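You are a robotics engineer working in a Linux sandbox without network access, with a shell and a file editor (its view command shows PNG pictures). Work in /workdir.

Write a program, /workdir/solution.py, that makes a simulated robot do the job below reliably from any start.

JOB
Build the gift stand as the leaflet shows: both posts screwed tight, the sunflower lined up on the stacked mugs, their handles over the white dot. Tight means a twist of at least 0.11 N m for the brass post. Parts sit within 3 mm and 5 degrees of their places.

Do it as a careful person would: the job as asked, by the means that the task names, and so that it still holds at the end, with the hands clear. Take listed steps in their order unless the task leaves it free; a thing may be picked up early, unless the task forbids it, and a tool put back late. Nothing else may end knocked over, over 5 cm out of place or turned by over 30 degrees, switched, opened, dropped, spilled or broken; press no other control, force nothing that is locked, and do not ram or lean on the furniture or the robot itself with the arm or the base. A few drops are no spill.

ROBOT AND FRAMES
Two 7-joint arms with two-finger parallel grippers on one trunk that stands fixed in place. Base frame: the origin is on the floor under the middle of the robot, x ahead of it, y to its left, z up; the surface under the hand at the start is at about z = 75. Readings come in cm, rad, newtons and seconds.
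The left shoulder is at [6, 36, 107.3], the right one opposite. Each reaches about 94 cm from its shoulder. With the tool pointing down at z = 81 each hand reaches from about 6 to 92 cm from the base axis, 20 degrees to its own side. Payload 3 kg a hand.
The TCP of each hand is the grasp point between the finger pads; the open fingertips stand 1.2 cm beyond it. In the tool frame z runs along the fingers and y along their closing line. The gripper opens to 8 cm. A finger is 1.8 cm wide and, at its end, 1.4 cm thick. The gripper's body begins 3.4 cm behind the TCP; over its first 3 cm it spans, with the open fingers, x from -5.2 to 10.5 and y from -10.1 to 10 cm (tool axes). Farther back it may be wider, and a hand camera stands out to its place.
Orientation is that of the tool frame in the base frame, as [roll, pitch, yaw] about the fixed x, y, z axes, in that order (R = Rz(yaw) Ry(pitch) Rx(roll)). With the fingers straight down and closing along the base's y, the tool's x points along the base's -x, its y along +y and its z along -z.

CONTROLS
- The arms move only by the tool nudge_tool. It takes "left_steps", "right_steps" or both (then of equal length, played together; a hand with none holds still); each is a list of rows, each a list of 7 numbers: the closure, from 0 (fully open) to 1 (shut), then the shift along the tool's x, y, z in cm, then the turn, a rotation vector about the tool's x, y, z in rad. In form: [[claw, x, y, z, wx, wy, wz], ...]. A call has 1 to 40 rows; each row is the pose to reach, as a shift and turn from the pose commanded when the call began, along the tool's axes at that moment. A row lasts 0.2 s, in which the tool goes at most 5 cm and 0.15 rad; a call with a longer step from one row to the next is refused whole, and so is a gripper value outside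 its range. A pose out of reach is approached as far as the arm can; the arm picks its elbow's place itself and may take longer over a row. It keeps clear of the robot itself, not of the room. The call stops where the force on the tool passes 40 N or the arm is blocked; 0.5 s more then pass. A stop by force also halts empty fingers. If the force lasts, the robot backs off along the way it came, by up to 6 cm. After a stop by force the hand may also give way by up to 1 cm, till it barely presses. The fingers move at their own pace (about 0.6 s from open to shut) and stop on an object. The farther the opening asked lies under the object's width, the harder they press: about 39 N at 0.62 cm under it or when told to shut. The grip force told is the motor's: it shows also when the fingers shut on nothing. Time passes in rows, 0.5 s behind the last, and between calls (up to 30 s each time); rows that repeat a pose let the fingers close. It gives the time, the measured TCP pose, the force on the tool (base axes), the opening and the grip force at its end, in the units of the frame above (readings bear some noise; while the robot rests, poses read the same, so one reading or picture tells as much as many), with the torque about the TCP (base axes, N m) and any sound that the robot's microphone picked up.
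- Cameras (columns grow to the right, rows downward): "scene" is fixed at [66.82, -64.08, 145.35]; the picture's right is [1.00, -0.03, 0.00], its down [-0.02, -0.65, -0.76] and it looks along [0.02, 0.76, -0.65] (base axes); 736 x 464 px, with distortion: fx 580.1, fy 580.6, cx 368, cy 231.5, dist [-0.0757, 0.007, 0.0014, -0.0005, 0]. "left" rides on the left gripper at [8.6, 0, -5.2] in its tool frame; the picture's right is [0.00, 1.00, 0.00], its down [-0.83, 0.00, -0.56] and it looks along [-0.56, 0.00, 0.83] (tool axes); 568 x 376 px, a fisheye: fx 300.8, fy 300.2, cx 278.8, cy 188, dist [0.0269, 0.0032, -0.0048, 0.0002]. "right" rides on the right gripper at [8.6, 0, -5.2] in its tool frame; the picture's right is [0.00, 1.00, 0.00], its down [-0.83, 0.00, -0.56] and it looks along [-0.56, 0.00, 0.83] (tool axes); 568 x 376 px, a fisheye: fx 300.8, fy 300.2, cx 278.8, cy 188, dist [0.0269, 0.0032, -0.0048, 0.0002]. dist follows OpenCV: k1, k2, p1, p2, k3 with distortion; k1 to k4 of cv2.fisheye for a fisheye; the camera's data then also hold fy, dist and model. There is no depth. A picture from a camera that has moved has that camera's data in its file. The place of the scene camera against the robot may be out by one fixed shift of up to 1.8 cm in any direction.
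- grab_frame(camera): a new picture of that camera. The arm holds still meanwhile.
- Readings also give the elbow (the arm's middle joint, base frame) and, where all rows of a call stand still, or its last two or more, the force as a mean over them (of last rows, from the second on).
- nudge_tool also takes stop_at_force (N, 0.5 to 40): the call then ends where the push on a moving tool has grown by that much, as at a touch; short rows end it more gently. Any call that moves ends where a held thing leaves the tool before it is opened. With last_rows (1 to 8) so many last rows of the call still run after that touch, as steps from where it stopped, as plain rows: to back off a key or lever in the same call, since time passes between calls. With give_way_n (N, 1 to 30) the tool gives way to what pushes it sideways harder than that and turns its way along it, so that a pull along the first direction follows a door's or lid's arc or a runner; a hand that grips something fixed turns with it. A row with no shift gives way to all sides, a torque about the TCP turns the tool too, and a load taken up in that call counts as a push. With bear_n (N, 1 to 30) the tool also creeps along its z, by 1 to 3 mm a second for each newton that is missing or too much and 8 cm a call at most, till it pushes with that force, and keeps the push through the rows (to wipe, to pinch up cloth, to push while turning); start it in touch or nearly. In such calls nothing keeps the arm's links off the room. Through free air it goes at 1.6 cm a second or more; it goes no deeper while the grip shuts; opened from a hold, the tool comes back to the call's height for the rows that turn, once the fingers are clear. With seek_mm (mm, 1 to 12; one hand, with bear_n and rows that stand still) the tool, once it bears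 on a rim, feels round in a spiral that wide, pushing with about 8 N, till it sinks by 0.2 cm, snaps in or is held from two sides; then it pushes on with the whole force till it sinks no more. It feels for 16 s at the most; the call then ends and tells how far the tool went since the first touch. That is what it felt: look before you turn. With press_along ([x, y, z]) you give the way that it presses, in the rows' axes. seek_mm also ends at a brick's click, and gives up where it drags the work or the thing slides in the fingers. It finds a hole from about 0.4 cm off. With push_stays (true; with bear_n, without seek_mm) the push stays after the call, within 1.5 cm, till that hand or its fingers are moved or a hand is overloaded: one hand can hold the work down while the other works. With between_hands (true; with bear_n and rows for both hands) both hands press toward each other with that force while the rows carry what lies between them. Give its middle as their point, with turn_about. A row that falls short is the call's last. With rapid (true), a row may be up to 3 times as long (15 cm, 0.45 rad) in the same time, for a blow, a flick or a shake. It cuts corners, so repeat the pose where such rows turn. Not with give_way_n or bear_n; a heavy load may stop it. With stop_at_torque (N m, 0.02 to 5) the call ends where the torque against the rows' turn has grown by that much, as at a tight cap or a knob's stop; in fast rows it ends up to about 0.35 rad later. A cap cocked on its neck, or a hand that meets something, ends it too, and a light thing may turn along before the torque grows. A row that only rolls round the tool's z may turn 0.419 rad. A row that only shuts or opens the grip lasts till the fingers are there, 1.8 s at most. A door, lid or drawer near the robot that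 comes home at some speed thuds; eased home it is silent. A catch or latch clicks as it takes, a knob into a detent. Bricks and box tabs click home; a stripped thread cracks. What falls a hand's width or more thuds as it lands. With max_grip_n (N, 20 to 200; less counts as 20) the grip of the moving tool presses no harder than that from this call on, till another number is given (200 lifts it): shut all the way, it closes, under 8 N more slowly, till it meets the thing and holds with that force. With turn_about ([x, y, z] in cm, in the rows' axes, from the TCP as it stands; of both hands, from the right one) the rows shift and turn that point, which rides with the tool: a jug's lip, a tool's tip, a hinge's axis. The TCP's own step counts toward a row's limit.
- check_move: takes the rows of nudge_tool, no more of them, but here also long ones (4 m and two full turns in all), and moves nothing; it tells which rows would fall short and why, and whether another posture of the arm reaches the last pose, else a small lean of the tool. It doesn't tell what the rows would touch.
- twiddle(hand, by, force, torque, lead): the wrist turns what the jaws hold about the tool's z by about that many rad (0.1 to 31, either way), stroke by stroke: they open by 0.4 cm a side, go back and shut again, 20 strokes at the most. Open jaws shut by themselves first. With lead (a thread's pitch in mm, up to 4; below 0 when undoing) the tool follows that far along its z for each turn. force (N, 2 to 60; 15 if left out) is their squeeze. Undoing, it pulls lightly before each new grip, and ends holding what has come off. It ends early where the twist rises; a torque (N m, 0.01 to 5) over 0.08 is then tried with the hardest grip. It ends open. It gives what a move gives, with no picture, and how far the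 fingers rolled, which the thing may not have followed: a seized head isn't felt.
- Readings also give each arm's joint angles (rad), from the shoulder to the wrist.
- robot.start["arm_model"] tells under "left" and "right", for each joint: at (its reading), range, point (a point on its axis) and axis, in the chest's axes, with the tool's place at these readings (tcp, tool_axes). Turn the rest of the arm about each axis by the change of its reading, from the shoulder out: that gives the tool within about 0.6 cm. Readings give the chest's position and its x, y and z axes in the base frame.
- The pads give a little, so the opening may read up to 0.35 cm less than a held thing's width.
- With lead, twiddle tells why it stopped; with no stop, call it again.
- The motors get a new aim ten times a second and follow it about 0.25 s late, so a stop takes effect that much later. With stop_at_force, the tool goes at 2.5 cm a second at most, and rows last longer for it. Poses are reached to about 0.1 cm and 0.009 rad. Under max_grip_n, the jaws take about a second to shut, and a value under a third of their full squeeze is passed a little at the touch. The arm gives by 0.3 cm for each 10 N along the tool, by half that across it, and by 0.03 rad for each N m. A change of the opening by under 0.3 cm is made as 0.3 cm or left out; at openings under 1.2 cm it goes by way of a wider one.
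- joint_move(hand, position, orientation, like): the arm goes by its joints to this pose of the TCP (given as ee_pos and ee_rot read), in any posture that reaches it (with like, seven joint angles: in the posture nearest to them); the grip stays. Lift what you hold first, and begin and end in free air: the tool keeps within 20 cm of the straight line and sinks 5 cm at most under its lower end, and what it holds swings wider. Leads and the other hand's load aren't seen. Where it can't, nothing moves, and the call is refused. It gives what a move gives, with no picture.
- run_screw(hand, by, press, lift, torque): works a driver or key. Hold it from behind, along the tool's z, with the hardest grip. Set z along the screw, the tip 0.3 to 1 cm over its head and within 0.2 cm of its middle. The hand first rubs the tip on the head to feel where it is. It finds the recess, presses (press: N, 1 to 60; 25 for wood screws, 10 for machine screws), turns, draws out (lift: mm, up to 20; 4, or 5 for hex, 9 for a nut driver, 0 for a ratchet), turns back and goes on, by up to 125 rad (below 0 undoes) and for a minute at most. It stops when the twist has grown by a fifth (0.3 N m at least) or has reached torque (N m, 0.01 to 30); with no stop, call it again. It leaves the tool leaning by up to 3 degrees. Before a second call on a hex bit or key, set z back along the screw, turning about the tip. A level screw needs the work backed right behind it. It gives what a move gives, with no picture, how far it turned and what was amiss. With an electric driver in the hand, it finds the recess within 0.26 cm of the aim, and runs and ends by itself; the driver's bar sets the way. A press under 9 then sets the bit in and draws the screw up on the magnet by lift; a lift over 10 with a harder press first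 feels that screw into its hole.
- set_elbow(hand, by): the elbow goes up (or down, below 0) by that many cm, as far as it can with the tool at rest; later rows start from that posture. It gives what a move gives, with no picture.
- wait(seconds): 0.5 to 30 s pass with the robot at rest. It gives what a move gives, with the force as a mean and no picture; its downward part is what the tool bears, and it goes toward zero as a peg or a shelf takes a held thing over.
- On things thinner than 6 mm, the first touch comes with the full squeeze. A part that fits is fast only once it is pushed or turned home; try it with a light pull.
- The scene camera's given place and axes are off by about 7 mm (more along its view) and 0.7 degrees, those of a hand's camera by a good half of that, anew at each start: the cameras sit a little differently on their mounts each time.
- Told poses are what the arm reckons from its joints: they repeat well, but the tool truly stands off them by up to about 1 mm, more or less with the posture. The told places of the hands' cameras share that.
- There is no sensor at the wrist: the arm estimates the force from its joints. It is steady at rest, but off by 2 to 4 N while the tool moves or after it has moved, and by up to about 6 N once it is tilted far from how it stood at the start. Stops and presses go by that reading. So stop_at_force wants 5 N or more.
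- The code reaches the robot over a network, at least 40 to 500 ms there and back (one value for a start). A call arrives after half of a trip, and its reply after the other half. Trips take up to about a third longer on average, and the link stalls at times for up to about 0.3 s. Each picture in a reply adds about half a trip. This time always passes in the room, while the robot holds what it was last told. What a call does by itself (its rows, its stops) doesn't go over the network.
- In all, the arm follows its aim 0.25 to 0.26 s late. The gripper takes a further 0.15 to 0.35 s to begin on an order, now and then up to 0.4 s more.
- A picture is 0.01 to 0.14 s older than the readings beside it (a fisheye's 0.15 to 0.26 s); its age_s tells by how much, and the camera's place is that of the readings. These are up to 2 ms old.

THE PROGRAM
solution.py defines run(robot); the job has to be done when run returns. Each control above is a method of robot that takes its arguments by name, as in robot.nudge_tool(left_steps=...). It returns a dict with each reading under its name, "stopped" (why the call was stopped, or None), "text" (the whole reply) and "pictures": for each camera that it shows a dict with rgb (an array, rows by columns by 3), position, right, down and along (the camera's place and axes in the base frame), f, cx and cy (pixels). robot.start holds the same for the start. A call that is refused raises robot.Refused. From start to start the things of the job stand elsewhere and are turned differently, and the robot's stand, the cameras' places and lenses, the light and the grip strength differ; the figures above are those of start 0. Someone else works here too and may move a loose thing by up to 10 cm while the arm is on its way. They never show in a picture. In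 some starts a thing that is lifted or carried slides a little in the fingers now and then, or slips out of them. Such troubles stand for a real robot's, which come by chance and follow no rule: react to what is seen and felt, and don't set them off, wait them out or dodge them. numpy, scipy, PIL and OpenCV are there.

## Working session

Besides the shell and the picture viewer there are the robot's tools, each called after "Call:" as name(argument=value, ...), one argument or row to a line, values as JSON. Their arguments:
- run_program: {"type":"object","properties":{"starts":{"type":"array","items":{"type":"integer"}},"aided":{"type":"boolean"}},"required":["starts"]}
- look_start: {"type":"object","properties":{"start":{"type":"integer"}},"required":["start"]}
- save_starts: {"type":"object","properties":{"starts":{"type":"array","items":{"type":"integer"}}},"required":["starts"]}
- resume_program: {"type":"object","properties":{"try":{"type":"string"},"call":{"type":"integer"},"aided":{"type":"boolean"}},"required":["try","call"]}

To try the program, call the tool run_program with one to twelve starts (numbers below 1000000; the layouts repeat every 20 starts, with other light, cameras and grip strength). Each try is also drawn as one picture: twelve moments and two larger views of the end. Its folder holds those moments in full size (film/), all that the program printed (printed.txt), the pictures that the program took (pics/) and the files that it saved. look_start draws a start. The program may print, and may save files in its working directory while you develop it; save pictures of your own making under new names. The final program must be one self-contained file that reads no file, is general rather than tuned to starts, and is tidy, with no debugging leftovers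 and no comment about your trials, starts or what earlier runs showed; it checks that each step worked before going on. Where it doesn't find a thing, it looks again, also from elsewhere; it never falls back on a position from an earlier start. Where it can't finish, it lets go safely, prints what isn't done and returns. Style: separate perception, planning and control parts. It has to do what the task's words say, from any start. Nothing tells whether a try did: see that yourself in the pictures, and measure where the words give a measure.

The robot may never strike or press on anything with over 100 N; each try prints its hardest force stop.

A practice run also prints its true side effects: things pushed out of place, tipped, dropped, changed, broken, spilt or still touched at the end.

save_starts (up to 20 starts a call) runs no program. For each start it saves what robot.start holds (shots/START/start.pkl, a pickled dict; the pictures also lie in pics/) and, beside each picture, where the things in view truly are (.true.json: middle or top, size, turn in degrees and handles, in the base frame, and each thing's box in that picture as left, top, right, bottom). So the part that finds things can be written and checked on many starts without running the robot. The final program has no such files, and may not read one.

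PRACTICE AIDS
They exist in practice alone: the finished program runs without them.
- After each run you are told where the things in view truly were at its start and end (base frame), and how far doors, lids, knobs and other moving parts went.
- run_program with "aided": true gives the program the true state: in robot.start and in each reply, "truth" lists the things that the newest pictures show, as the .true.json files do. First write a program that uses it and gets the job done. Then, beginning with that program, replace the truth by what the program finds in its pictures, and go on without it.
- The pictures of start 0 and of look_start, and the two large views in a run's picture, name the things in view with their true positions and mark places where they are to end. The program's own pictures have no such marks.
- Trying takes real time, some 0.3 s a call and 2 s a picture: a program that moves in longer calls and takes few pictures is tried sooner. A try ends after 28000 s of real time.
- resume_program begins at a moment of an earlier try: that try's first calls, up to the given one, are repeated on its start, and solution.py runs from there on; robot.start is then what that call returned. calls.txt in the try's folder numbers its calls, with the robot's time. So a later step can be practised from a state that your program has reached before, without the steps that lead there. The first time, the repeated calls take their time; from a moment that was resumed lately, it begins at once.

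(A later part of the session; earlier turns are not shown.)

```bash
cd /workdir && cat src/f_arm.py src/h_control.py
```

```text
# ======================================================================================
# Planning: what the arms reach, and ways that keep clear of things
# ======================================================================================

UPPER_ARM, FOREARM, FOREARM_SKEW = 32.66, 39.28, 12.1 * DEG
FLANGE_BACK, WRIST_OFFSET, LINK_RADIUS = 20.7, 8.8, 6.0
ROLL_MIDDLE, ROLL_RANGE, SWIVEL_RANGE = 45 * DEG, 164 * DEG, 150 * DEG
TRAVEL_MARGINS, MARGIN_SLOPES = np.array([1.5, 6.0]), np.array([0.1, 0.4])
SLIDE_ROOM = 2.0


@dataclass
class Posture:
    """An arm's posture with the elbow up. Its ease is 1 well within the arm's limits and 0 at one."""
    flange: np.ndarray
    wrist: np.ndarray
    elbow: np.ndarray
    roll: np.ndarray
    ease: np.ndarray


@dataclass(frozen=True)
class Arm:
    """Rolls count about the tool's z, toward the side on which the last joint has more travel."""
    side: str
    sign: int

    @property
    def shoulder(self):
        return np.array([6, 36 * self.sign, 107.3])

    def posture(self, tools):
        fingers = tools[..., :3, 2]
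        flange = tools[..., :3, 3] - FLANGE_BACK * fingers
        forearm = unit(flange - self.shoulder) - 0.2 * Z
        for _ in range(4):
            outward = unit(forearm - dot(forearm, fingers)[..., None] * fingers)
            wrist = flange - WRIST_OFFSET * outward
            stretch, ahead = np.linalg.norm(wrist - self.shoulder, axis=-1), unit(wrist - self.shoulder)
            up = unit(Z - ahead[..., 2:] * ahead)
            cosine = (stretch ** 2 + FOREARM ** 2 - UPPER_ARM ** 2) / (2 * stretch * FOREARM)
            rise = np.arccos(np.minimum(cosine, 1))[..., None]
            forearm = ahead * np.cos(rise + FOREARM_SKEW) - up * np.sin(rise + FOREARM_SKEW)
        elbow = wrist - FOREARM * (ahead * np.cos(rise) - up * np.sin(rise))
        roll = np.arctan2(dot(outward, tools[..., :3, 1]), -dot(outward, tools[..., :3, 0]))
        roll = wrap(self.sign * roll - ROLL_MIDDLE)
        bend = np.arccos(np.clip(dot(forearm, fingers), -1, 1))
        swivel = np.arccos(np.clip(dot(unit(np.cross(forearm, fingers)), np.cross(up, ahead)), -1, 1))
        ease = np.minimum.reduce([(UPPER_ARM + FOREARM - stretch) / 2.5, (ROLL_RANGE - np.abs(roll)) / 0.4,
                                  (bend - 0.1) / 0.45, (SWIVEL_RANGE - swivel) / 0.4, np.ones_like(bend)])
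        return Posture(flange, wrist, elbow, roll + ROLL_MIDDLE, ease)

    def parts(self, tool, opening):
        """The hand and the links behind it, as things."""
        posture = self.posture(tool)
        links = [(posture.flange, posture.wrist), (posture.wrist, posture.elbow)]
        return [Thing("arm", hand_shape(round(opening, 1)), tool),
                *(Thing("arm", shape, pose(start, rot(swing(Z, end - start))))
                  for shape, (start, end) in zip(LINKS, links))]

    def unrolled(self, position, lean):
        azimuth = np.arctan2(*(position - self.shoulder)[1::-1])
        return rot([*lean, 0]) @ rot(Z * azimuth) @ TOOL_DOWN

    def coordinates(self, tool):
        """Position, lean and roll: straight lines in these keep the last joint within its travel."""
        lean = swing(-Z, tool[:3, 2])[:2]
        roll = self.sign * yaw_of(self.unrolled(tool[:3, 3], lean).T @ tool[:3, :3])
        joint = self.posture(tool).roll
        return np.r_[tool[:3, 3], lean, joint + wrap(roll - joint)]

    def leg(self, start, end, step, turn):
        """Poses from one (left out) to another, no further apart than a step and a turn."""
        first, last = self.coordinates(start), self.coordinates(end)
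        count = max(1, int(np.ceil(gap(start, end)[0] / step)))
        while True:
            poses = [pose(at[:3], self.unrolled(at[:3], at[3:5]) @ rot(Z * self.sign * at[5]))
                     for at in np.linspace(first, last, count + 1)]
            widest = max(gap(a, b)[1] for a, b in zip(poses, poses[1:]))
            if widest <= turn:
                return poses[1:]
            count = int(count * widest / turn) + 1


ARMS = [Arm("left", 1), Arm("right", -1)]
LINKS = [Shape([rod(2 * LINK_RADIUS - 1, -4, WRIST_OFFSET + 4)]), Shape([rod(2 * LINK_RADIUS, -4, FOREARM)])]


class Room:
    """The table's height and the things on it that the arms must keep clear of."""

    def __init__(self, table, things):
        self.table, self.points = table, surface_of(things)

    def area(self):
        """The polygon that the things' feet span, which is surely table."""
        return cv2.convexHull(np.float32(self.points[self.points[:, 2] < self.table + 1, :2]))[:, 0]

    def margins(self, arm, tool, opening, load=None):
        """How far an arm and its load, should that slide down, are from the things, and how high over the table."""
        parts = arm.parts(tool, opening)
        if load:
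            parts += [load.at(shifted(tool @ load.local, -sag * Z)) for sag in (0, SLIDE_ROOM)]
        height = min(apply(part.frame, part.shape.corners)[:, 2].min() for part in parts) - self.table
        return np.array([min(separation(part, self.points) for part in parts), height])

    def clearance(self, arm, tool, opening):
        return min(self.margins(arm, tool, opening) * (1, 4))


def detours(arm, tool):
    back = unit((arm.shoulder - tool[:3, 3]) * (1, 1, 0))
    return [shifted(tool, back * far + Z * high) for far in (0, 7, 15) for high in (0, 4, 9, 15, 22)]


def routes(room, arm, start, end, opening, load=None):
    """Yields lists of waypoints from one tool pose to another, the shortest clear one first."""
    ends = [(tool, room.margins(arm, tool, opening, load)) for tool in (start, end)]
    nodes = detours(arm, start) + detours(arm, end)
    last = len(nodes) // 2

    def passable(tool, share):
        need = np.min([TRAVEL_MARGINS, *(have - 0.25 + MARGIN_SLOPES * gap(tool, at)[0] for at, have in ends)], 0)
        return (arm.posture(tool).ease > -0.25
                and np.all(room.margins(arm, tool, opening, load) > np.minimum(need, share * need)))

    @lru_cache(None)
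    def clear(first, second, share):
        return first == second or all(passable(tool, share)
                                      for tool in arm.leg(nodes[first], nodes[second], 1.5, 0.12)[::-1])

    def length(chain):
        return sum(gap(nodes[a], nodes[b])[0] + (a != b) for a, b in zip(chain, chain[1:]))

    chains = sorted(((0, out, back, last) for out in range(last) for back in range(last, len(nodes))), key=length)
    for share in (1.0, 0.4):
        for _, out, back, _ in chains:
            if clear(0, out, share) and clear(back, last, share) and clear(out, back, share):
                yield [nodes[index] for index in dict.fromkeys((out, back, last)) if index]


# ======================================================================================
# Control: one hand
# ======================================================================================

MOST_ROWS, WIDEST_TURN = 40, 2.0
TRAVEL_STEP, TRAVEL_TURN = 3.0, 0.12
TOUCH_FORCE = 6.0
LEAST_PLAY = 0.08
STROKE_STEP, THREAD_TURNS, TIGHT_TWIST = 7.5 * DEG, 4, 0.13
GIVE = 0.02


class Mishap(Exception):
    """A step went wrong in a way that looking again and trying again may put right."""

    def __init__(self, what, lost=None):
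        super().__init__(what)
        self.lost = lost


class Hand:
    """Moves an arm by tool poses in the base frame, and keeps its latest readings.

    aim is the commanded pose, frame the measured one, and load the part that it holds.
    """

    def __init__(self, robot, arm):
        self.robot, self.arm, self.mount = robot, arm, Offset()
        self.load, self.load_width, self.opening = None, 0.0, FULL_OPENING
        self.read(robot.start)
        self.aim = self.frame

    def read(self, reply):
        position, angles, self.force, self.torque, self.width = (
            reply[f"{self.arm.side}_{name}"] for name in ("ee_pos", "ee_rot", "force", "wrist_torque", "grip_width"))
        self.frame = pose(position, Rotation.from_euler("xyz", angles).as_matrix())
        self.stopped = reply.get("stopped")

    def parts(self, tool=None):
        return self.arm.parts(self.frame if tool is None else tool, self.width)

    def rows(self, poses, openings):
        """The poses as rows for the robot, with turns that grow on past half a revolution."""
        rows, turn = [], np.zeros(3)
        for step, opening in zip(inverse(self.aim) @ np.array(poses), openings):
            short = rotvec_of(step)
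            turn = min(short, short - 2 * np.pi * unit(short), key=lambda other: np.linalg.norm(other - turn))
            rows.append([1 - opening / FULL_OPENING, *step[:3, 3].tolist(), *turn.tolist()])
        return {f"{self.arm.side}_steps": rows}

    def play(self, poses, openings=None, **options):
        """Goes through the poses; tells whether the last one was reached without a stop."""
        openings = openings or [self.opening] * len(poses)
        while poses:
            chunk = list(itertools.takewhile(lambda tool: gap(self.aim, tool)[1] < WIDEST_TURN, poses[:MOST_ROWS]))
            poses, widths, openings = poses[len(chunk):], openings[:len(chunk)], openings[len(chunk):]
            self.read(self.robot.nudge_tool(**self.rows(chunk, widths), **options))
            self.aim = self.reached([self.aim, *chunk]) if self.stopped else chunk[-1]
            self.opening = widths[-1]
            self.check_load()
            distance, angle = gap(self.aim, self.frame)
            if distance > 0.6 or angle > 0.05:
                self.aim = self.frame
                return False
            if self.stopped:
                return False
        return True

    def check_load(self):
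        if self.load and self.width < self.load_width / 2:
            part = self.load
            self.unload()
            raise Mishap(f"the {part.name} slipped out of the fingers", lost=part)

    def take(self, part, grasp):
        """Notes a part as held by a grasp, with the fingers having centred it along their closing line."""
        miss = inverse(part.frame @ grasp.tool) @ self.frame
        held = grasp.tool @ pose(miss[:3, 3] * (1, 0, 1), rot(rotvec_of(miss) * Y))
        self.load, self.load_width, part.carrier, part.local = part, self.width, self, inverse(held)

    def unload(self):
        if self.load:
            self.load.ride(None)
        self.load = None

    def reached(self, path):
        """The pose on a path that is nearest to the measured one, which is what a stop leaves commanded."""
        poses = [between(a, b, share) for a, b in zip(path, path[1:]) for share in np.linspace(0, 1, 11)]
        return min(poses, key=lambda tool: np.dot(gap(tool, self.frame), (1, 10)))

    def rest(self):
        """Lets the arm come to rest, and brings the aim toward the pose that is then measured."""
        self.read(self.robot.wait(seconds=0.8))
        self.aim = between(self.aim, self.frame, 0.3)
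        self.check_load()

    def grip(self, opening):
        if opening != self.opening:
            self.play([self.aim], [opening])

    def release(self, opening, retreat):
        self.unload()
        self.grip(opening)
        self.slide(shifted(self.aim, retreat), force=10.0)

    def wrench(self):
        """The level force on the tool and the torque about the vertical, at rest."""
        self.read(self.robot.wait(seconds=0.5))
        return np.r_[self.force[:2], self.torque[2]]

    def bear(self, poses, force, **options):
        """Goes through poses while bearing down with a force."""
        self.play(poses, bear_n=force, press_along=(-Z @ self.aim[:3, :3]).tolist(), **options)
        self.aim = self.frame

    def slide(self, goal, step=0.5, force=None):
        """Goes straight to a pose, or until the push has grown by a force; tells whether it got there."""
        distance, angle = gap(self.aim, goal)
        count = int(max(distance / step, angle / (0.1 * min(step, 1)))) + 1
        poses = [between(self.aim, goal, share) for share in np.linspace(0, 1, count + 1)[1:]]
        return self.play(poses, **({"stop_at_force": force} if force else {}))

    def lower(self, goal, seat):
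        """Lowers the load into a seat, whose heights count from a tool pose; tells whether it went in."""
        def seated():
            return self.frame[2, 3] - goal[2, 3] < seat.rest + 0.22

        heights = [seat.rim + 0.4]
        while heights[-1] > seat.last:
            sliding = seat.rest + 0.6 < heights[-1] < seat.rim - 0.4
            heights.append(max(heights[-1] - (0.3 if sliding else 0.1), seat.last))
        path = [shifted(goal, height * Z) for height in heights]
        if self.slide(path[0], 0.4, TOUCH_FORCE) and self.play(path[1:], stop_at_force=TOUCH_FORCE):
            return True
        if not seated() and seat.play < LEAST_PLAY and self.frame[2, 3] < path[0][2, 3]:
            self.bear([self.aim] * 2, 8.0, seek_mm=2)
        return seated()

    def set_down(self, table):
        height = apply(self.load.frame, self.load.shape.corners)[:, 2].min() - table
        self.slide(shifted(self.aim, -height * Z), 0.4, TOUCH_FORCE)
        self.release(min(self.width + 1, FULL_OPENING), STAND_OFF * Z)

    def drag(self, drag):
        """Bears with the shut fingertips on a thing, draws it along, and rises off it."""
        self.slide(shifted(drag.tool, 0.5 * Z), 0.5, TOUCH_FORCE)
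        self.slide(shifted(drag.tool, -0.5 * Z), 0.1, TOUCH_FORCE)
        shares = np.linspace(0, 1, min(MOST_ROWS, int(np.linalg.norm(drag.shift) / 0.25)))
        self.bear([shifted(self.aim, share * drag.shift) for share in shares], TOUCH_FORCE)
        self.slide(shifted(self.aim, STAND_OFF * Z))

    def stroke(self, path, steps, grasp):
        """Turns a post by some steps of a path and lets go; gives the push and the twist that it bore back."""
        behind = min(range(len(path)), key=lambda index: gap(path[index], self.aim)[1])
        shut = [*path[:steps + 1], path[steps]]
        done = self.play([*path[behind::-1], *shut], [grasp.release] * (behind + 1) + [0.0] * len(shut))
        if not done or abs(self.width - grasp.width) > 0.5:
            raise Mishap("a stroke on the post went wrong")
        held = self.wrench()
        self.grip(grasp.release)
        return held - self.wrench()

    def tighten(self, path, grasp):
        """Screws in a post by strokes along a path of poses, a stroke step apart; tells whether it got tight.

        The path follows the post's push, so as to stay on its axis. Once the post is home, the fingers slip on it.
        """
        longest, felt = len(path) - 1, 0
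        running = [longest] * round(THREAD_TURNS * 2 * np.pi / STROKE_STEP / longest)
        tightening = [max(2, min(longest, 8) - count % 4) for count in range(24)]
        for count, steps in enumerate(running + tightening, 1 - len(running)):
            *push, twist = self.stroke(path, steps, grasp)
            path = [shifted(tool, GIVE * np.r_[push, 0]) for tool in path]
            felt += count > 0 and twist > TIGHT_TWIST
            if felt >= 2 and count >= 3:
                return True
        return False

    def along(self, waypoints):
        legs = zip([self.aim, *waypoints], waypoints)
        return [tool for start, end in legs for tool in (*self.arm.leg(start, end, TRAVEL_STEP, TRAVEL_TURN), end)]

    def reaches(self, poses):
        rows = self.rows(poses[::-(len(poses) // MOST_ROWS + 1)][::-1], itertools.repeat(self.opening))
        return "fall short" not in self.robot.check_move(**rows)["text"]

    def travel(self, goal, room):
        """Goes to a pose by a way that keeps clear of the room."""
        ways = routes(room, self.arm, self.aim, goal, self.width, self.load)
        paths = (self.along(waypoints) for waypoints in itertools.islice(ways, 8))
        path = next(filter(self.reaches, paths), None)
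        if not path:
            raise Mishap(f"the {self.arm.side} arm has no clear way")
        if not self.play(path):
            raise Mishap(f"the {self.arm.side} arm was stopped on its way")
```

```bash
cd /workdir && cat src/g_plan.py
```

```text
# ======================================================================================
# Planning: grasps, and transfers of a part from one place to another
# ======================================================================================

PAD_MIDDLE = 0.25
STAND_OFF, LEAST_LIFT, HOVER = 5.0, 3.0, 1.0 + SLIDE_ROOM
POST_HOLD = (0, 0, 18.3)
LEAST_CLEARANCE, AMPLE_CLEARANCE, CLEARANCE_WORTH = 0.1, 0.7, 1.5
HOPELESS = -9.0


@dataclass(eq=False)
class Grasp:
    """The tool's pose in a part's frame, the part's width there, and the openings before and after."""
    tool: np.ndarray
    width: float
    opening: float
    release: float
    merit: float


def grasp(point, azimuth, pitch, camera_up, widths, merit):
    axes = tool_axes(azimuth * DEG, pitch * DEG, camera_up)
    return Grasp(pose(point - PAD_MIDDLE * axes[:, 2], axes), *widths, merit)


def post_grasp(pitch, camera_up):
    return grasp(POST_HOLD, 0, pitch, camera_up, (2.1, 4.5, 3.4), -0.01 * abs(pitch - 25) - 0.2 * camera_up)


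def mug_grasps():
    """Grasps across the body and, for a mug at the end of the reach, short ones and ones over the handle."""
    for side in (0, 180):
        for azimuth in range(side - 60, side + 61, 10):
            for pitch in (0, 15, 30, 42, 52):
                yield grasp((0, 0, 3.9), azimuth, pitch, True, (5.5, 8.0, 7.0), -0.01 * abs(pitch - 35))
            for pitch in (10, 20, 30):
                yield grasp((0, 0, 3.9), azimuth, pitch, False, (5.5, 8.0, 7.0), -0.3 - 0.01 * abs(pitch - 15))
            for pitch in (45, 52, 60):
                yield grasp(4.1 * Z - 0.55 * heading(azimuth * DEG), azimuth, pitch, True, (5.5, 8.0, 7.0), -0.6)
        for azimuth, pitch in itertools.product((80, 90, 100), (45, 52, 60)):
            yield grasp((0.9, 0, 3.3), side + azimuth, pitch, True, (7.25, 8.0, 8.0), -0.7)


def coaster_grasps():
    """Grasps by the faces at the near corner, and from above by the edges."""
    for (x, z), pitch in itertools.product(((-2.0, 6.35), (-2.8, 6.35), (-2.9, 6.8)), (20, 25, 35, 45, 55)):
        yield grasp((x, 0, z), 0, pitch, True, (0.5, 1.4, 1.3), -0.01 * abs(pitch - 40) - 0.5 * (z - 6.35))
    for azimuth, pitch in itertools.product((-90, 90), (0, 10, 20, 30, 40)):
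        yield grasp((0, 0, 5.9), azimuth, pitch, False, (7.0, 8.0, 7.8), -0.01 * abs(pitch - 10))


def bar_grasps():
    """Grasps across the bar anywhere along it, also with the fingers barely open for a tight spot."""
    for y, (tips, opening) in itertools.product(np.arange(-11, 11.1, 0.5), ((0.2, 4.0), (0.3, 2.9))):
        for pitch, camera_up in [*((up, True) for up in (0, 15, 30, 40)), *((down, False) for down in (0, 10, 20))]:
            height = tips + (FINGER_TIP - PAD_MIDDLE) * np.cos(pitch * DEG) + 0.9 * np.sin(pitch * DEG)
            merit = 0.2 * (opening - 4) - 0.02 * abs(y) - (0.004 if camera_up else 0.01) * pitch
            yield grasp((0, y, height), -90, pitch, camera_up, (2.4, opening, opening), merit)


def spoon_grasps():
    """Grasps by the bowl's faces, at pitches that leave the handle in the camera's sight."""
    for pitch, camera_up in ((22, True), (32, True), (15, False), (25, False), (35, False)):
        for height in (9.3, 9.6):
            merit = -0.01 * abs(pitch - 25) - 0.2 * camera_up + 0.7 * (9.3 - height)
            yield grasp((-0.25, 0, height), 0, pitch, camera_up, (0.4, 1.8, 1.3), merit)


def turns_about_z(count):
    return np.array([upright((0, 0, 0), 2 * np.pi * index / count) for index in range(count)])


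@dataclass
class Seat:
    """On its way down a part meets the rim, then comes to rest, at these heights over its place.

    It goes in when it is off by less than the play. It is lowered to the last height, or till it is stopped.
    """
    rim: float
    rest: float
    play: float
    last: float = -0.5


@dataclass
class Handling:
    """How a kind of part is held, which of its poses look alike, and how it is seated on the stand.

    The leeway lists, with their merits, the poses off its place in which it may be let go.
    """
    grasps: list
    symmetries: np.ndarray
    seat: Seat
    leeway: list = field(default_factory=list)


TABLE_SEAT = Seat(0.0, 0.0, 0.5)
HANDLING = {
    POST: Handling([post_grasp(pitch, True) for pitch in range(25, 46, 5)], turns_about_z(24),
                   Seat(1.2, 0.4, 0.15, -0.1)),
    MUG: Handling(list(mug_grasps()), turns_about_z(1), Seat(RECESS_DEPTH, 0.0, 0.1)),
    COASTER: Handling(list(coaster_grasps()), turns_about_z(1), Seat(SLOT_DEPTH, 0.0, 0.05, 0.08),
                      [(pose(0.5 * Z, rot(X * lean * DEG)), -0.5 - 0.2 * abs(lean)) for lean in (0, -2, 2)]),
    BAR: Handling(list(bar_grasps()), turns_about_z(2), Seat(1.5, 0.0, 0.1),
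                  [(pose(rotation=rot(Y * tilt * DEG)), 0.05 * tilt) for tilt in (-3, -6)]),
    SPOON: Handling(list(spoon_grasps()), turns_about_z(1), Seat(7.2, 0.0, 0.18, 0.12))}
SCREW_GRASPS = [post_grasp(pitch, up) for pitch in (15, 25, 35, 45) for up in (False, True)]


@dataclass
class Access:
    """A way for an arm to get at a part at a site, with the shift from there to the stand-off.

    Against the site, the part is held in the pose held, and settles into the pose alike when it is let go.
    """
    site: object
    arm: Arm
    grasp: Grasp
    held: np.ndarray
    alike: np.ndarray
    retreat: np.ndarray
    score: float

    @property
    def frame(self):
        return self.site.part.frame @ self.held

    @property
    def tool(self):
        return self.frame @ self.grasp.tool


def ease_at(arm, frames, grasps, lift):
    """For each grasp and frame: the arm's ease at the grasp and with the part lifted."""
    tools = frames[None] @ np.array([one.tool for one in grasps])[:, None]
    return np.minimum(arm.posture(tools).ease, arm.posture(pose(lift * Z) @ tools).ease)


def lift_of(room, part):
    """How far a part must be lifted to be well free of what it stands in or between."""
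    return next((height + SLIDE_ROOM for height in np.arange(LEAST_LIFT - SLIDE_ROOM, 9.1, 0.5)
                 if separation(part.at(shifted(part.frame, height * Z)), room.points) > 0.9), LEAST_LIFT)


class Site:
    """Where a part is to be put into a seat, or else taken from, with the ways to get at it by each key (arm, grasp).

    A key counts less for each time that it is among the doubted ones.
    hopes gives the best score that a key can have, as far as is known.
    """

    def __init__(self, room, part, seat=None, leeway=(), grasps=None, doubted=(), lift=None):
        grasps, symmetries = grasps or HANDLING[part.shape].grasps, HANDLING[part.shape].symmetries
        self.room, self.part, self.taking, self.leeway = room, replace(part), seat is None, leeway
        self.lift = lift or (seat.rim + HOVER if seat else lift_of(room, part))
        self.seat = seat or Seat(self.lift - HOVER, 0.0, 0.12, 0.05)
        offsets, merits = zip((pose(), 0.0), *leeway)
        self.variants = [(offset @ alike, alike) for offset in offsets for alike in symmetries]
        self.frames, merits = part.frame @ np.array(self.variants)[:, 0], np.repeat(merits, len(symmetries))
        self.scores, self.found = {}, {}
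        for arm in ARMS:
            for one, ease in zip(grasps, ease_at(arm, self.frames, grasps, self.lift)):
                if ease.max() > 0:
                    merit = merits + one.merit - 0.5 * doubted.count((arm, one))
                    self.scores[arm, one] = np.where(ease > 0, np.sqrt(np.abs(ease)) + merit, HOPELESS)
        self.hopes = {key: scores.max() + CLEARANCE_WORTH for key, scores in self.scores.items()}

    def access(self, key):
        if key not in self.found:
            best, scores = None, self.scores[key]
            for index in np.argsort(-scores):
                if scores[index] > HOPELESS and (best is None or best.score < scores[index] + CLEARANCE_WORTH - 0.1):
                    new = self.examine(*key, index)
                    best = new if new and (best is None or new.score > best.score) else best
            self.found[key], self.hopes[key] = best, best.score if best else HOPELESS
        return self.found[key]

    def access_as_held(self, arm, one):
        """The best way, if any, to put the part here with a grasp that was not planned."""
        site = Site(self.room, self.part, self.seat, self.leeway, [one])
        return site.access((arm, one)) if (arm, one) in site.scores else None

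    def examine(self, arm, one, index):
        frame = self.frames[index]
        tool, opening = frame @ one.tool, one.opening if self.taking else one.release
        if separation(Thing("hand", hand_shape(opening), tool), self.room.points, LEAST_CLEARANCE) < LEAST_CLEARANCE:
            return None
        own = self.part.at(frame).surface()

        def clearance(shifts, opening, least, leaving):
            for there in (shifted(tool, shift) for shift in shifts):
                if least > LEAST_CLEARANCE:
                    least = min(least, self.room.clearance(arm, there, opening))
                    if leaving:
                        apart = separation(arm.parts(there, opening)[0], own, AMPLE_CLEARANCE)
                        least = least if apart > (opening - one.width) / 2 - 0.05 else min(least, apart)
            return least

        least = clearance([0 * Z], opening, AMPLE_CLEARANCE, True)
        least = clearance(np.outer((0.3, 1), self.lift * Z), one.width, least, False)
        best, retreat = LEAST_CLEARANCE, None
        for way in (-tool[:3, 2], Z, unit(-tool[:3, 2] * (1, 1, 0) + 0.2 * Z)):
            if best < least - 0.03 and arm.posture(shifted(tool, STAND_OFF * way)).ease > 0:
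                have = clearance(np.outer((0.8, 2.2, STAND_OFF), way), opening, least, True)
                best, retreat = (have, STAND_OFF * way) if have > best + 0.02 else (best, retreat)
        if retreat is not None:
            score = self.scores[arm, one][index] + CLEARANCE_WORTH * best / AMPLE_CLEARANCE
            return Access(self, arm, one, *self.variants[index], retreat, score)

    def leading(self, count):
        """Some of the best accesses."""
        keys = sorted(self.hopes, key=self.hopes.get, reverse=True)
        return list(itertools.islice(filter(None, map(self.access, keys)), count))

    def best(self):
        """The score of the best access."""
        while self.hopes and (key := max(self.hopes, key=self.hopes.get)) not in self.found:
            self.access(key)
        return max(self.hopes.values(), default=HOPELESS)


@dataclass
class Transfer:
    pick: Access
    put: Access
    score: float


@dataclass
class Move:
    """A part's move to its place, with the best way to make it if there is any."""
    part: Thing
    source: Site
    target: Site
    way: Transfer

    @property
    def score(self):
        return self.way.score if self.way else HOPELESS


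def joint_score(*scores):
    return 0.7 * min(scores) + 0.15 * sum(scores) if min(scores) > HOPELESS else HOPELESS


def transfers(source, target):
    """Yields the ways to carry a part between two sites with one grasp, the best first."""
    def hope(key):
        return joint_score(source.hopes.get(key, HOPELESS), target.hopes[key])

    hopes = {key: hope(key) for key in target.hopes if hope(key) > HOPELESS}
    while hopes:
        key = max(hopes, key=hopes.get)
        expected = hopes.pop(key)
        if source.access(key) and target.access(key):
            if hope(key) > expected - 0.05:
                yield Transfer(source.access(key), target.access(key), hope(key))
            else:
                hopes[key] = hope(key)


def depth_in(area, points):
    return min(cv2.pointPolygonTest(area, (float(x), float(y)), True) for x, y, _ in points)


def free_spots(room, part, area):
    """Upright poses of a part on free table within an area, and how roomy each is."""
    low = room.points[room.points[:, 2] < room.table + 10] * (1, 1, 0)
    places = [np.r_[area.mean(0), 0] + shift for shift in lattice(0.7 * np.ptp(area, axis=0), 2.0)]
    spots = [part.at(pose(place + room.table * Z) @ turn)
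             for place in places if depth_in(area, [place]) > 1.5 and np.linalg.norm(low - place, axis=1).min() > 2.5
             for turn in turns_about_z(24)[:24 // len(HANDLING[part.shape].symmetries)]]
    spots = [spot for spot in spots if depth_in(area, apply(spot.frame, part.shape.corners)) > -4]
    space = np.array([separation(spot, room.points, 5) for spot in spots])
    return np.array([spot.frame for spot in spots])[space > 1.3], space[space > 1.3]


def stopover(source, target, area):
    """The best transfer to a free spot in an area of the table, scored with the way on from there to the target."""
    part, symmetries = source.part, HANDLING[source.part.shape].symmetries
    spots, space = free_spots(target.room, part, area)
    frames, ends = (spots[:, None] @ symmetries).reshape(-1, 4, 4), []
    for site in (source, target):
        hope = np.full(len(spots), HOPELESS)
        for end in site.leading(40):
            ease = ease_at(end.arm, frames, [end.grasp], LEAST_LIFT).reshape(len(spots), -1).max(1)
            score = np.minimum(end.score, CLEARANCE_WORTH + ease + end.grasp.merit) + 0.1 * ease
            hope = np.maximum(hope, np.where(ease > 0.2, score, HOPELESS))
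        ends.append(hope)
    hopes, best = np.min(ends, 0) + 0.05 * (np.sum(ends, 0) + space), None
    for _ in range(40):
        index = np.argmax(hopes)
        if hopes[index] < -5 or best and best.score > hopes[index] - 0.6:
            break
        spot = part.at(spots[index])
        alike = np.linalg.norm((spots - spots[index])[:, :2, (0, 3)] * (8, 1), axis=(1, 2)) < 4.5
        hopes[alike], hopes[index] = hopes[alike] - 0.15, HOPELESS
        onward = next(transfers(Site(target.room, spot), target), None)
        there = onward and next(transfers(source, Site(source.room, spot, TABLE_SEAT)), None)
        if there and not (best and best.score > joint_score(there.score, onward.score)):
            best = replace(there, score=joint_score(there.score, onward.score))
    return best


@dataclass
class Drag:
    """Shut fingertips bear on a part at this tool pose, and draw it along by the shift."""
    arm: Arm
    tool: np.ndarray
    shift: np.ndarray


def presses(room, bar, shift):
    """Yields the drags that shift a bar, as (score, drag)."""
    for arm, turn, y, lean in itertools.product(ARMS, turns_about_z(2), range(-10, 11, 2), range(-20, 21, 5)):
        axes = tool_axes(0, lean * DEG)
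        tool = bar.frame @ turn @ pose((0, y, 1.2) - FINGER_TIP * axes[:, 2], axes)
        path = [shifted(tool, share * shift) for share in np.linspace(0, 1, 7)]
        path += [shifted(end, height * Z) for end in (path[0], path[-1]) for height in (2, STAND_OFF)]
        if arm.posture(np.array(path)).ease.min() > 0.3:
            least = min(room.clearance(arm, there, 0.0) for there in path)
            lead = np.dot(tool[:3, 3] - bar.position, unit(shift))
            if least > LEAST_CLEARANCE:
                yield min(least, 1.0) + 0.03 * lead - 0.015 * abs(lean), Drag(arm, tool, shift)


def drag_of(room, bar, area):
    """The shortest drag, if there is one, that draws a hemmed-in bar lengthwise to where it is well grasped."""
    for length in sorted(range(-12, 13), key=abs)[1:]:
        there = bar.at(shifted(bar.frame, length * bar.frame[:3, 1]))
        if separation(there, room.points) > -0.1 and depth_in(area, [there.position]) > 3:
            if Site(room, there).best() > 1.5:
                for _, drag in best_first(presses(room, bar, there.position - bar.position)):
                    return drag


def stroke_of(site):
    """The accesses along the best clockwise arc, a multiple of 30 degrees long, on which an arm can turn a post."""
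    arcs = [(0, [])]
    for (arm, one), scores in site.scores.items():
        rolls = arm.posture(site.frames @ one.tool).roll
        ways = [site.examine(arm, one, index) if score > HOPELESS else None for index, score in enumerate(scores)]
        for start, count in itertools.product(range(len(ways)), (3, 5, 7)):
            indices = start - np.arange(count)
            arc, haste = [ways[index] for index in indices], np.abs(np.diff(rolls[indices])).max()
            if all(arc) and haste < 0.65:
                arcs.append((min(way.score for way in arc) + 0.3 * count - haste, arc))
    return best_first(arcs)[0][1]


# ======================================================================================
# Planning: where to look from
# ======================================================================================

CAMERA_DIP, VIEW_CLEARANCE = 56, 4.0

# Where the hands' cameras look over the kit from: the eye's place from the base, azimuth, pitch, camera up.
SURVEYS = {
    "left": [((-20, 8, 29), -15, 0, False), ((-6, 18, 30), -105, 0, False),
             ((-2, 14, 35), -10, 34, True), ((-16, 10, 32), -10, 34, True)],
    "right": [((-24, -24, 29), 30, 0, False), ((-10, -34, 31), 100, 0, False),
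              ((-2, -12, 36), 15, 34, True), ((-15, -10, 33), 15, 34, True)]}


def lookout(arm, eye, azimuth, pitch, camera_up):
    """The tool pose that puts the camera at the eye, turned off the azimuth as far as the arm needs."""
    turns = [tool_axes((azimuth + off) * DEG, pitch * DEG, camera_up) for off in (0, 10, -10, 20, -20, 35, -35)]
    tools = [pose(eye - axes @ CAMERA[:3, 3], axes) for axes in turns]
    return max(tools, key=lambda tool: min(arm.posture(tool).ease, 0.3))


def vantages(arm, room, blockers, points, direction):
    """Yields clear tool poses from which an arm's camera sees some points along a direction, the best first."""
    scored = []
    for azimuth, dip, distance in itertools.product(range(-150, 151, 15), (22, 32, 45, 60), (24, 32, 42)):
        axes = tool_axes(azimuth * DEG, (CAMERA_DIP - dip) * DEG, False)
        sight = axes @ CAMERA[:3, 2]
        eye = points.mean(0) - distance * sight
        tool = pose(eye - axes @ CAMERA[:3, 3], axes)
        if (ease := arm.posture(tool).ease) > 0.25:
            shown = 1 - np.any([thing.hides(eye, points) for thing in blockers], axis=0).mean()
            scored.append((shown + 0.7 * abs(sight @ direction) + 0.3 * min(ease, 0.7) - 0.012 * distance, tool))
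    for _, tool in best_first(scored):
        apart = min(separation(part, room.points, VIEW_CLEARANCE) for part in arm.parts(tool, FULL_OPENING))
        if apart >= VIEW_CLEARANCE and room.margins(arm, tool, FULL_OPENING)[1] > TRAVEL_MARGINS[1]:
            yield tool


def parking(arm, tool):
    """A pose out of the other arm's and the fixed camera's way, with the hand rolled much as it is."""
    roll = np.clip(arm.coordinates(tool)[5], 0, np.pi)
    position = np.array([46, 41 * arm.sign, 106])
    return pose(position, arm.unrolled(position, (0, 0)) @ rot(Z * arm.sign * roll))
```

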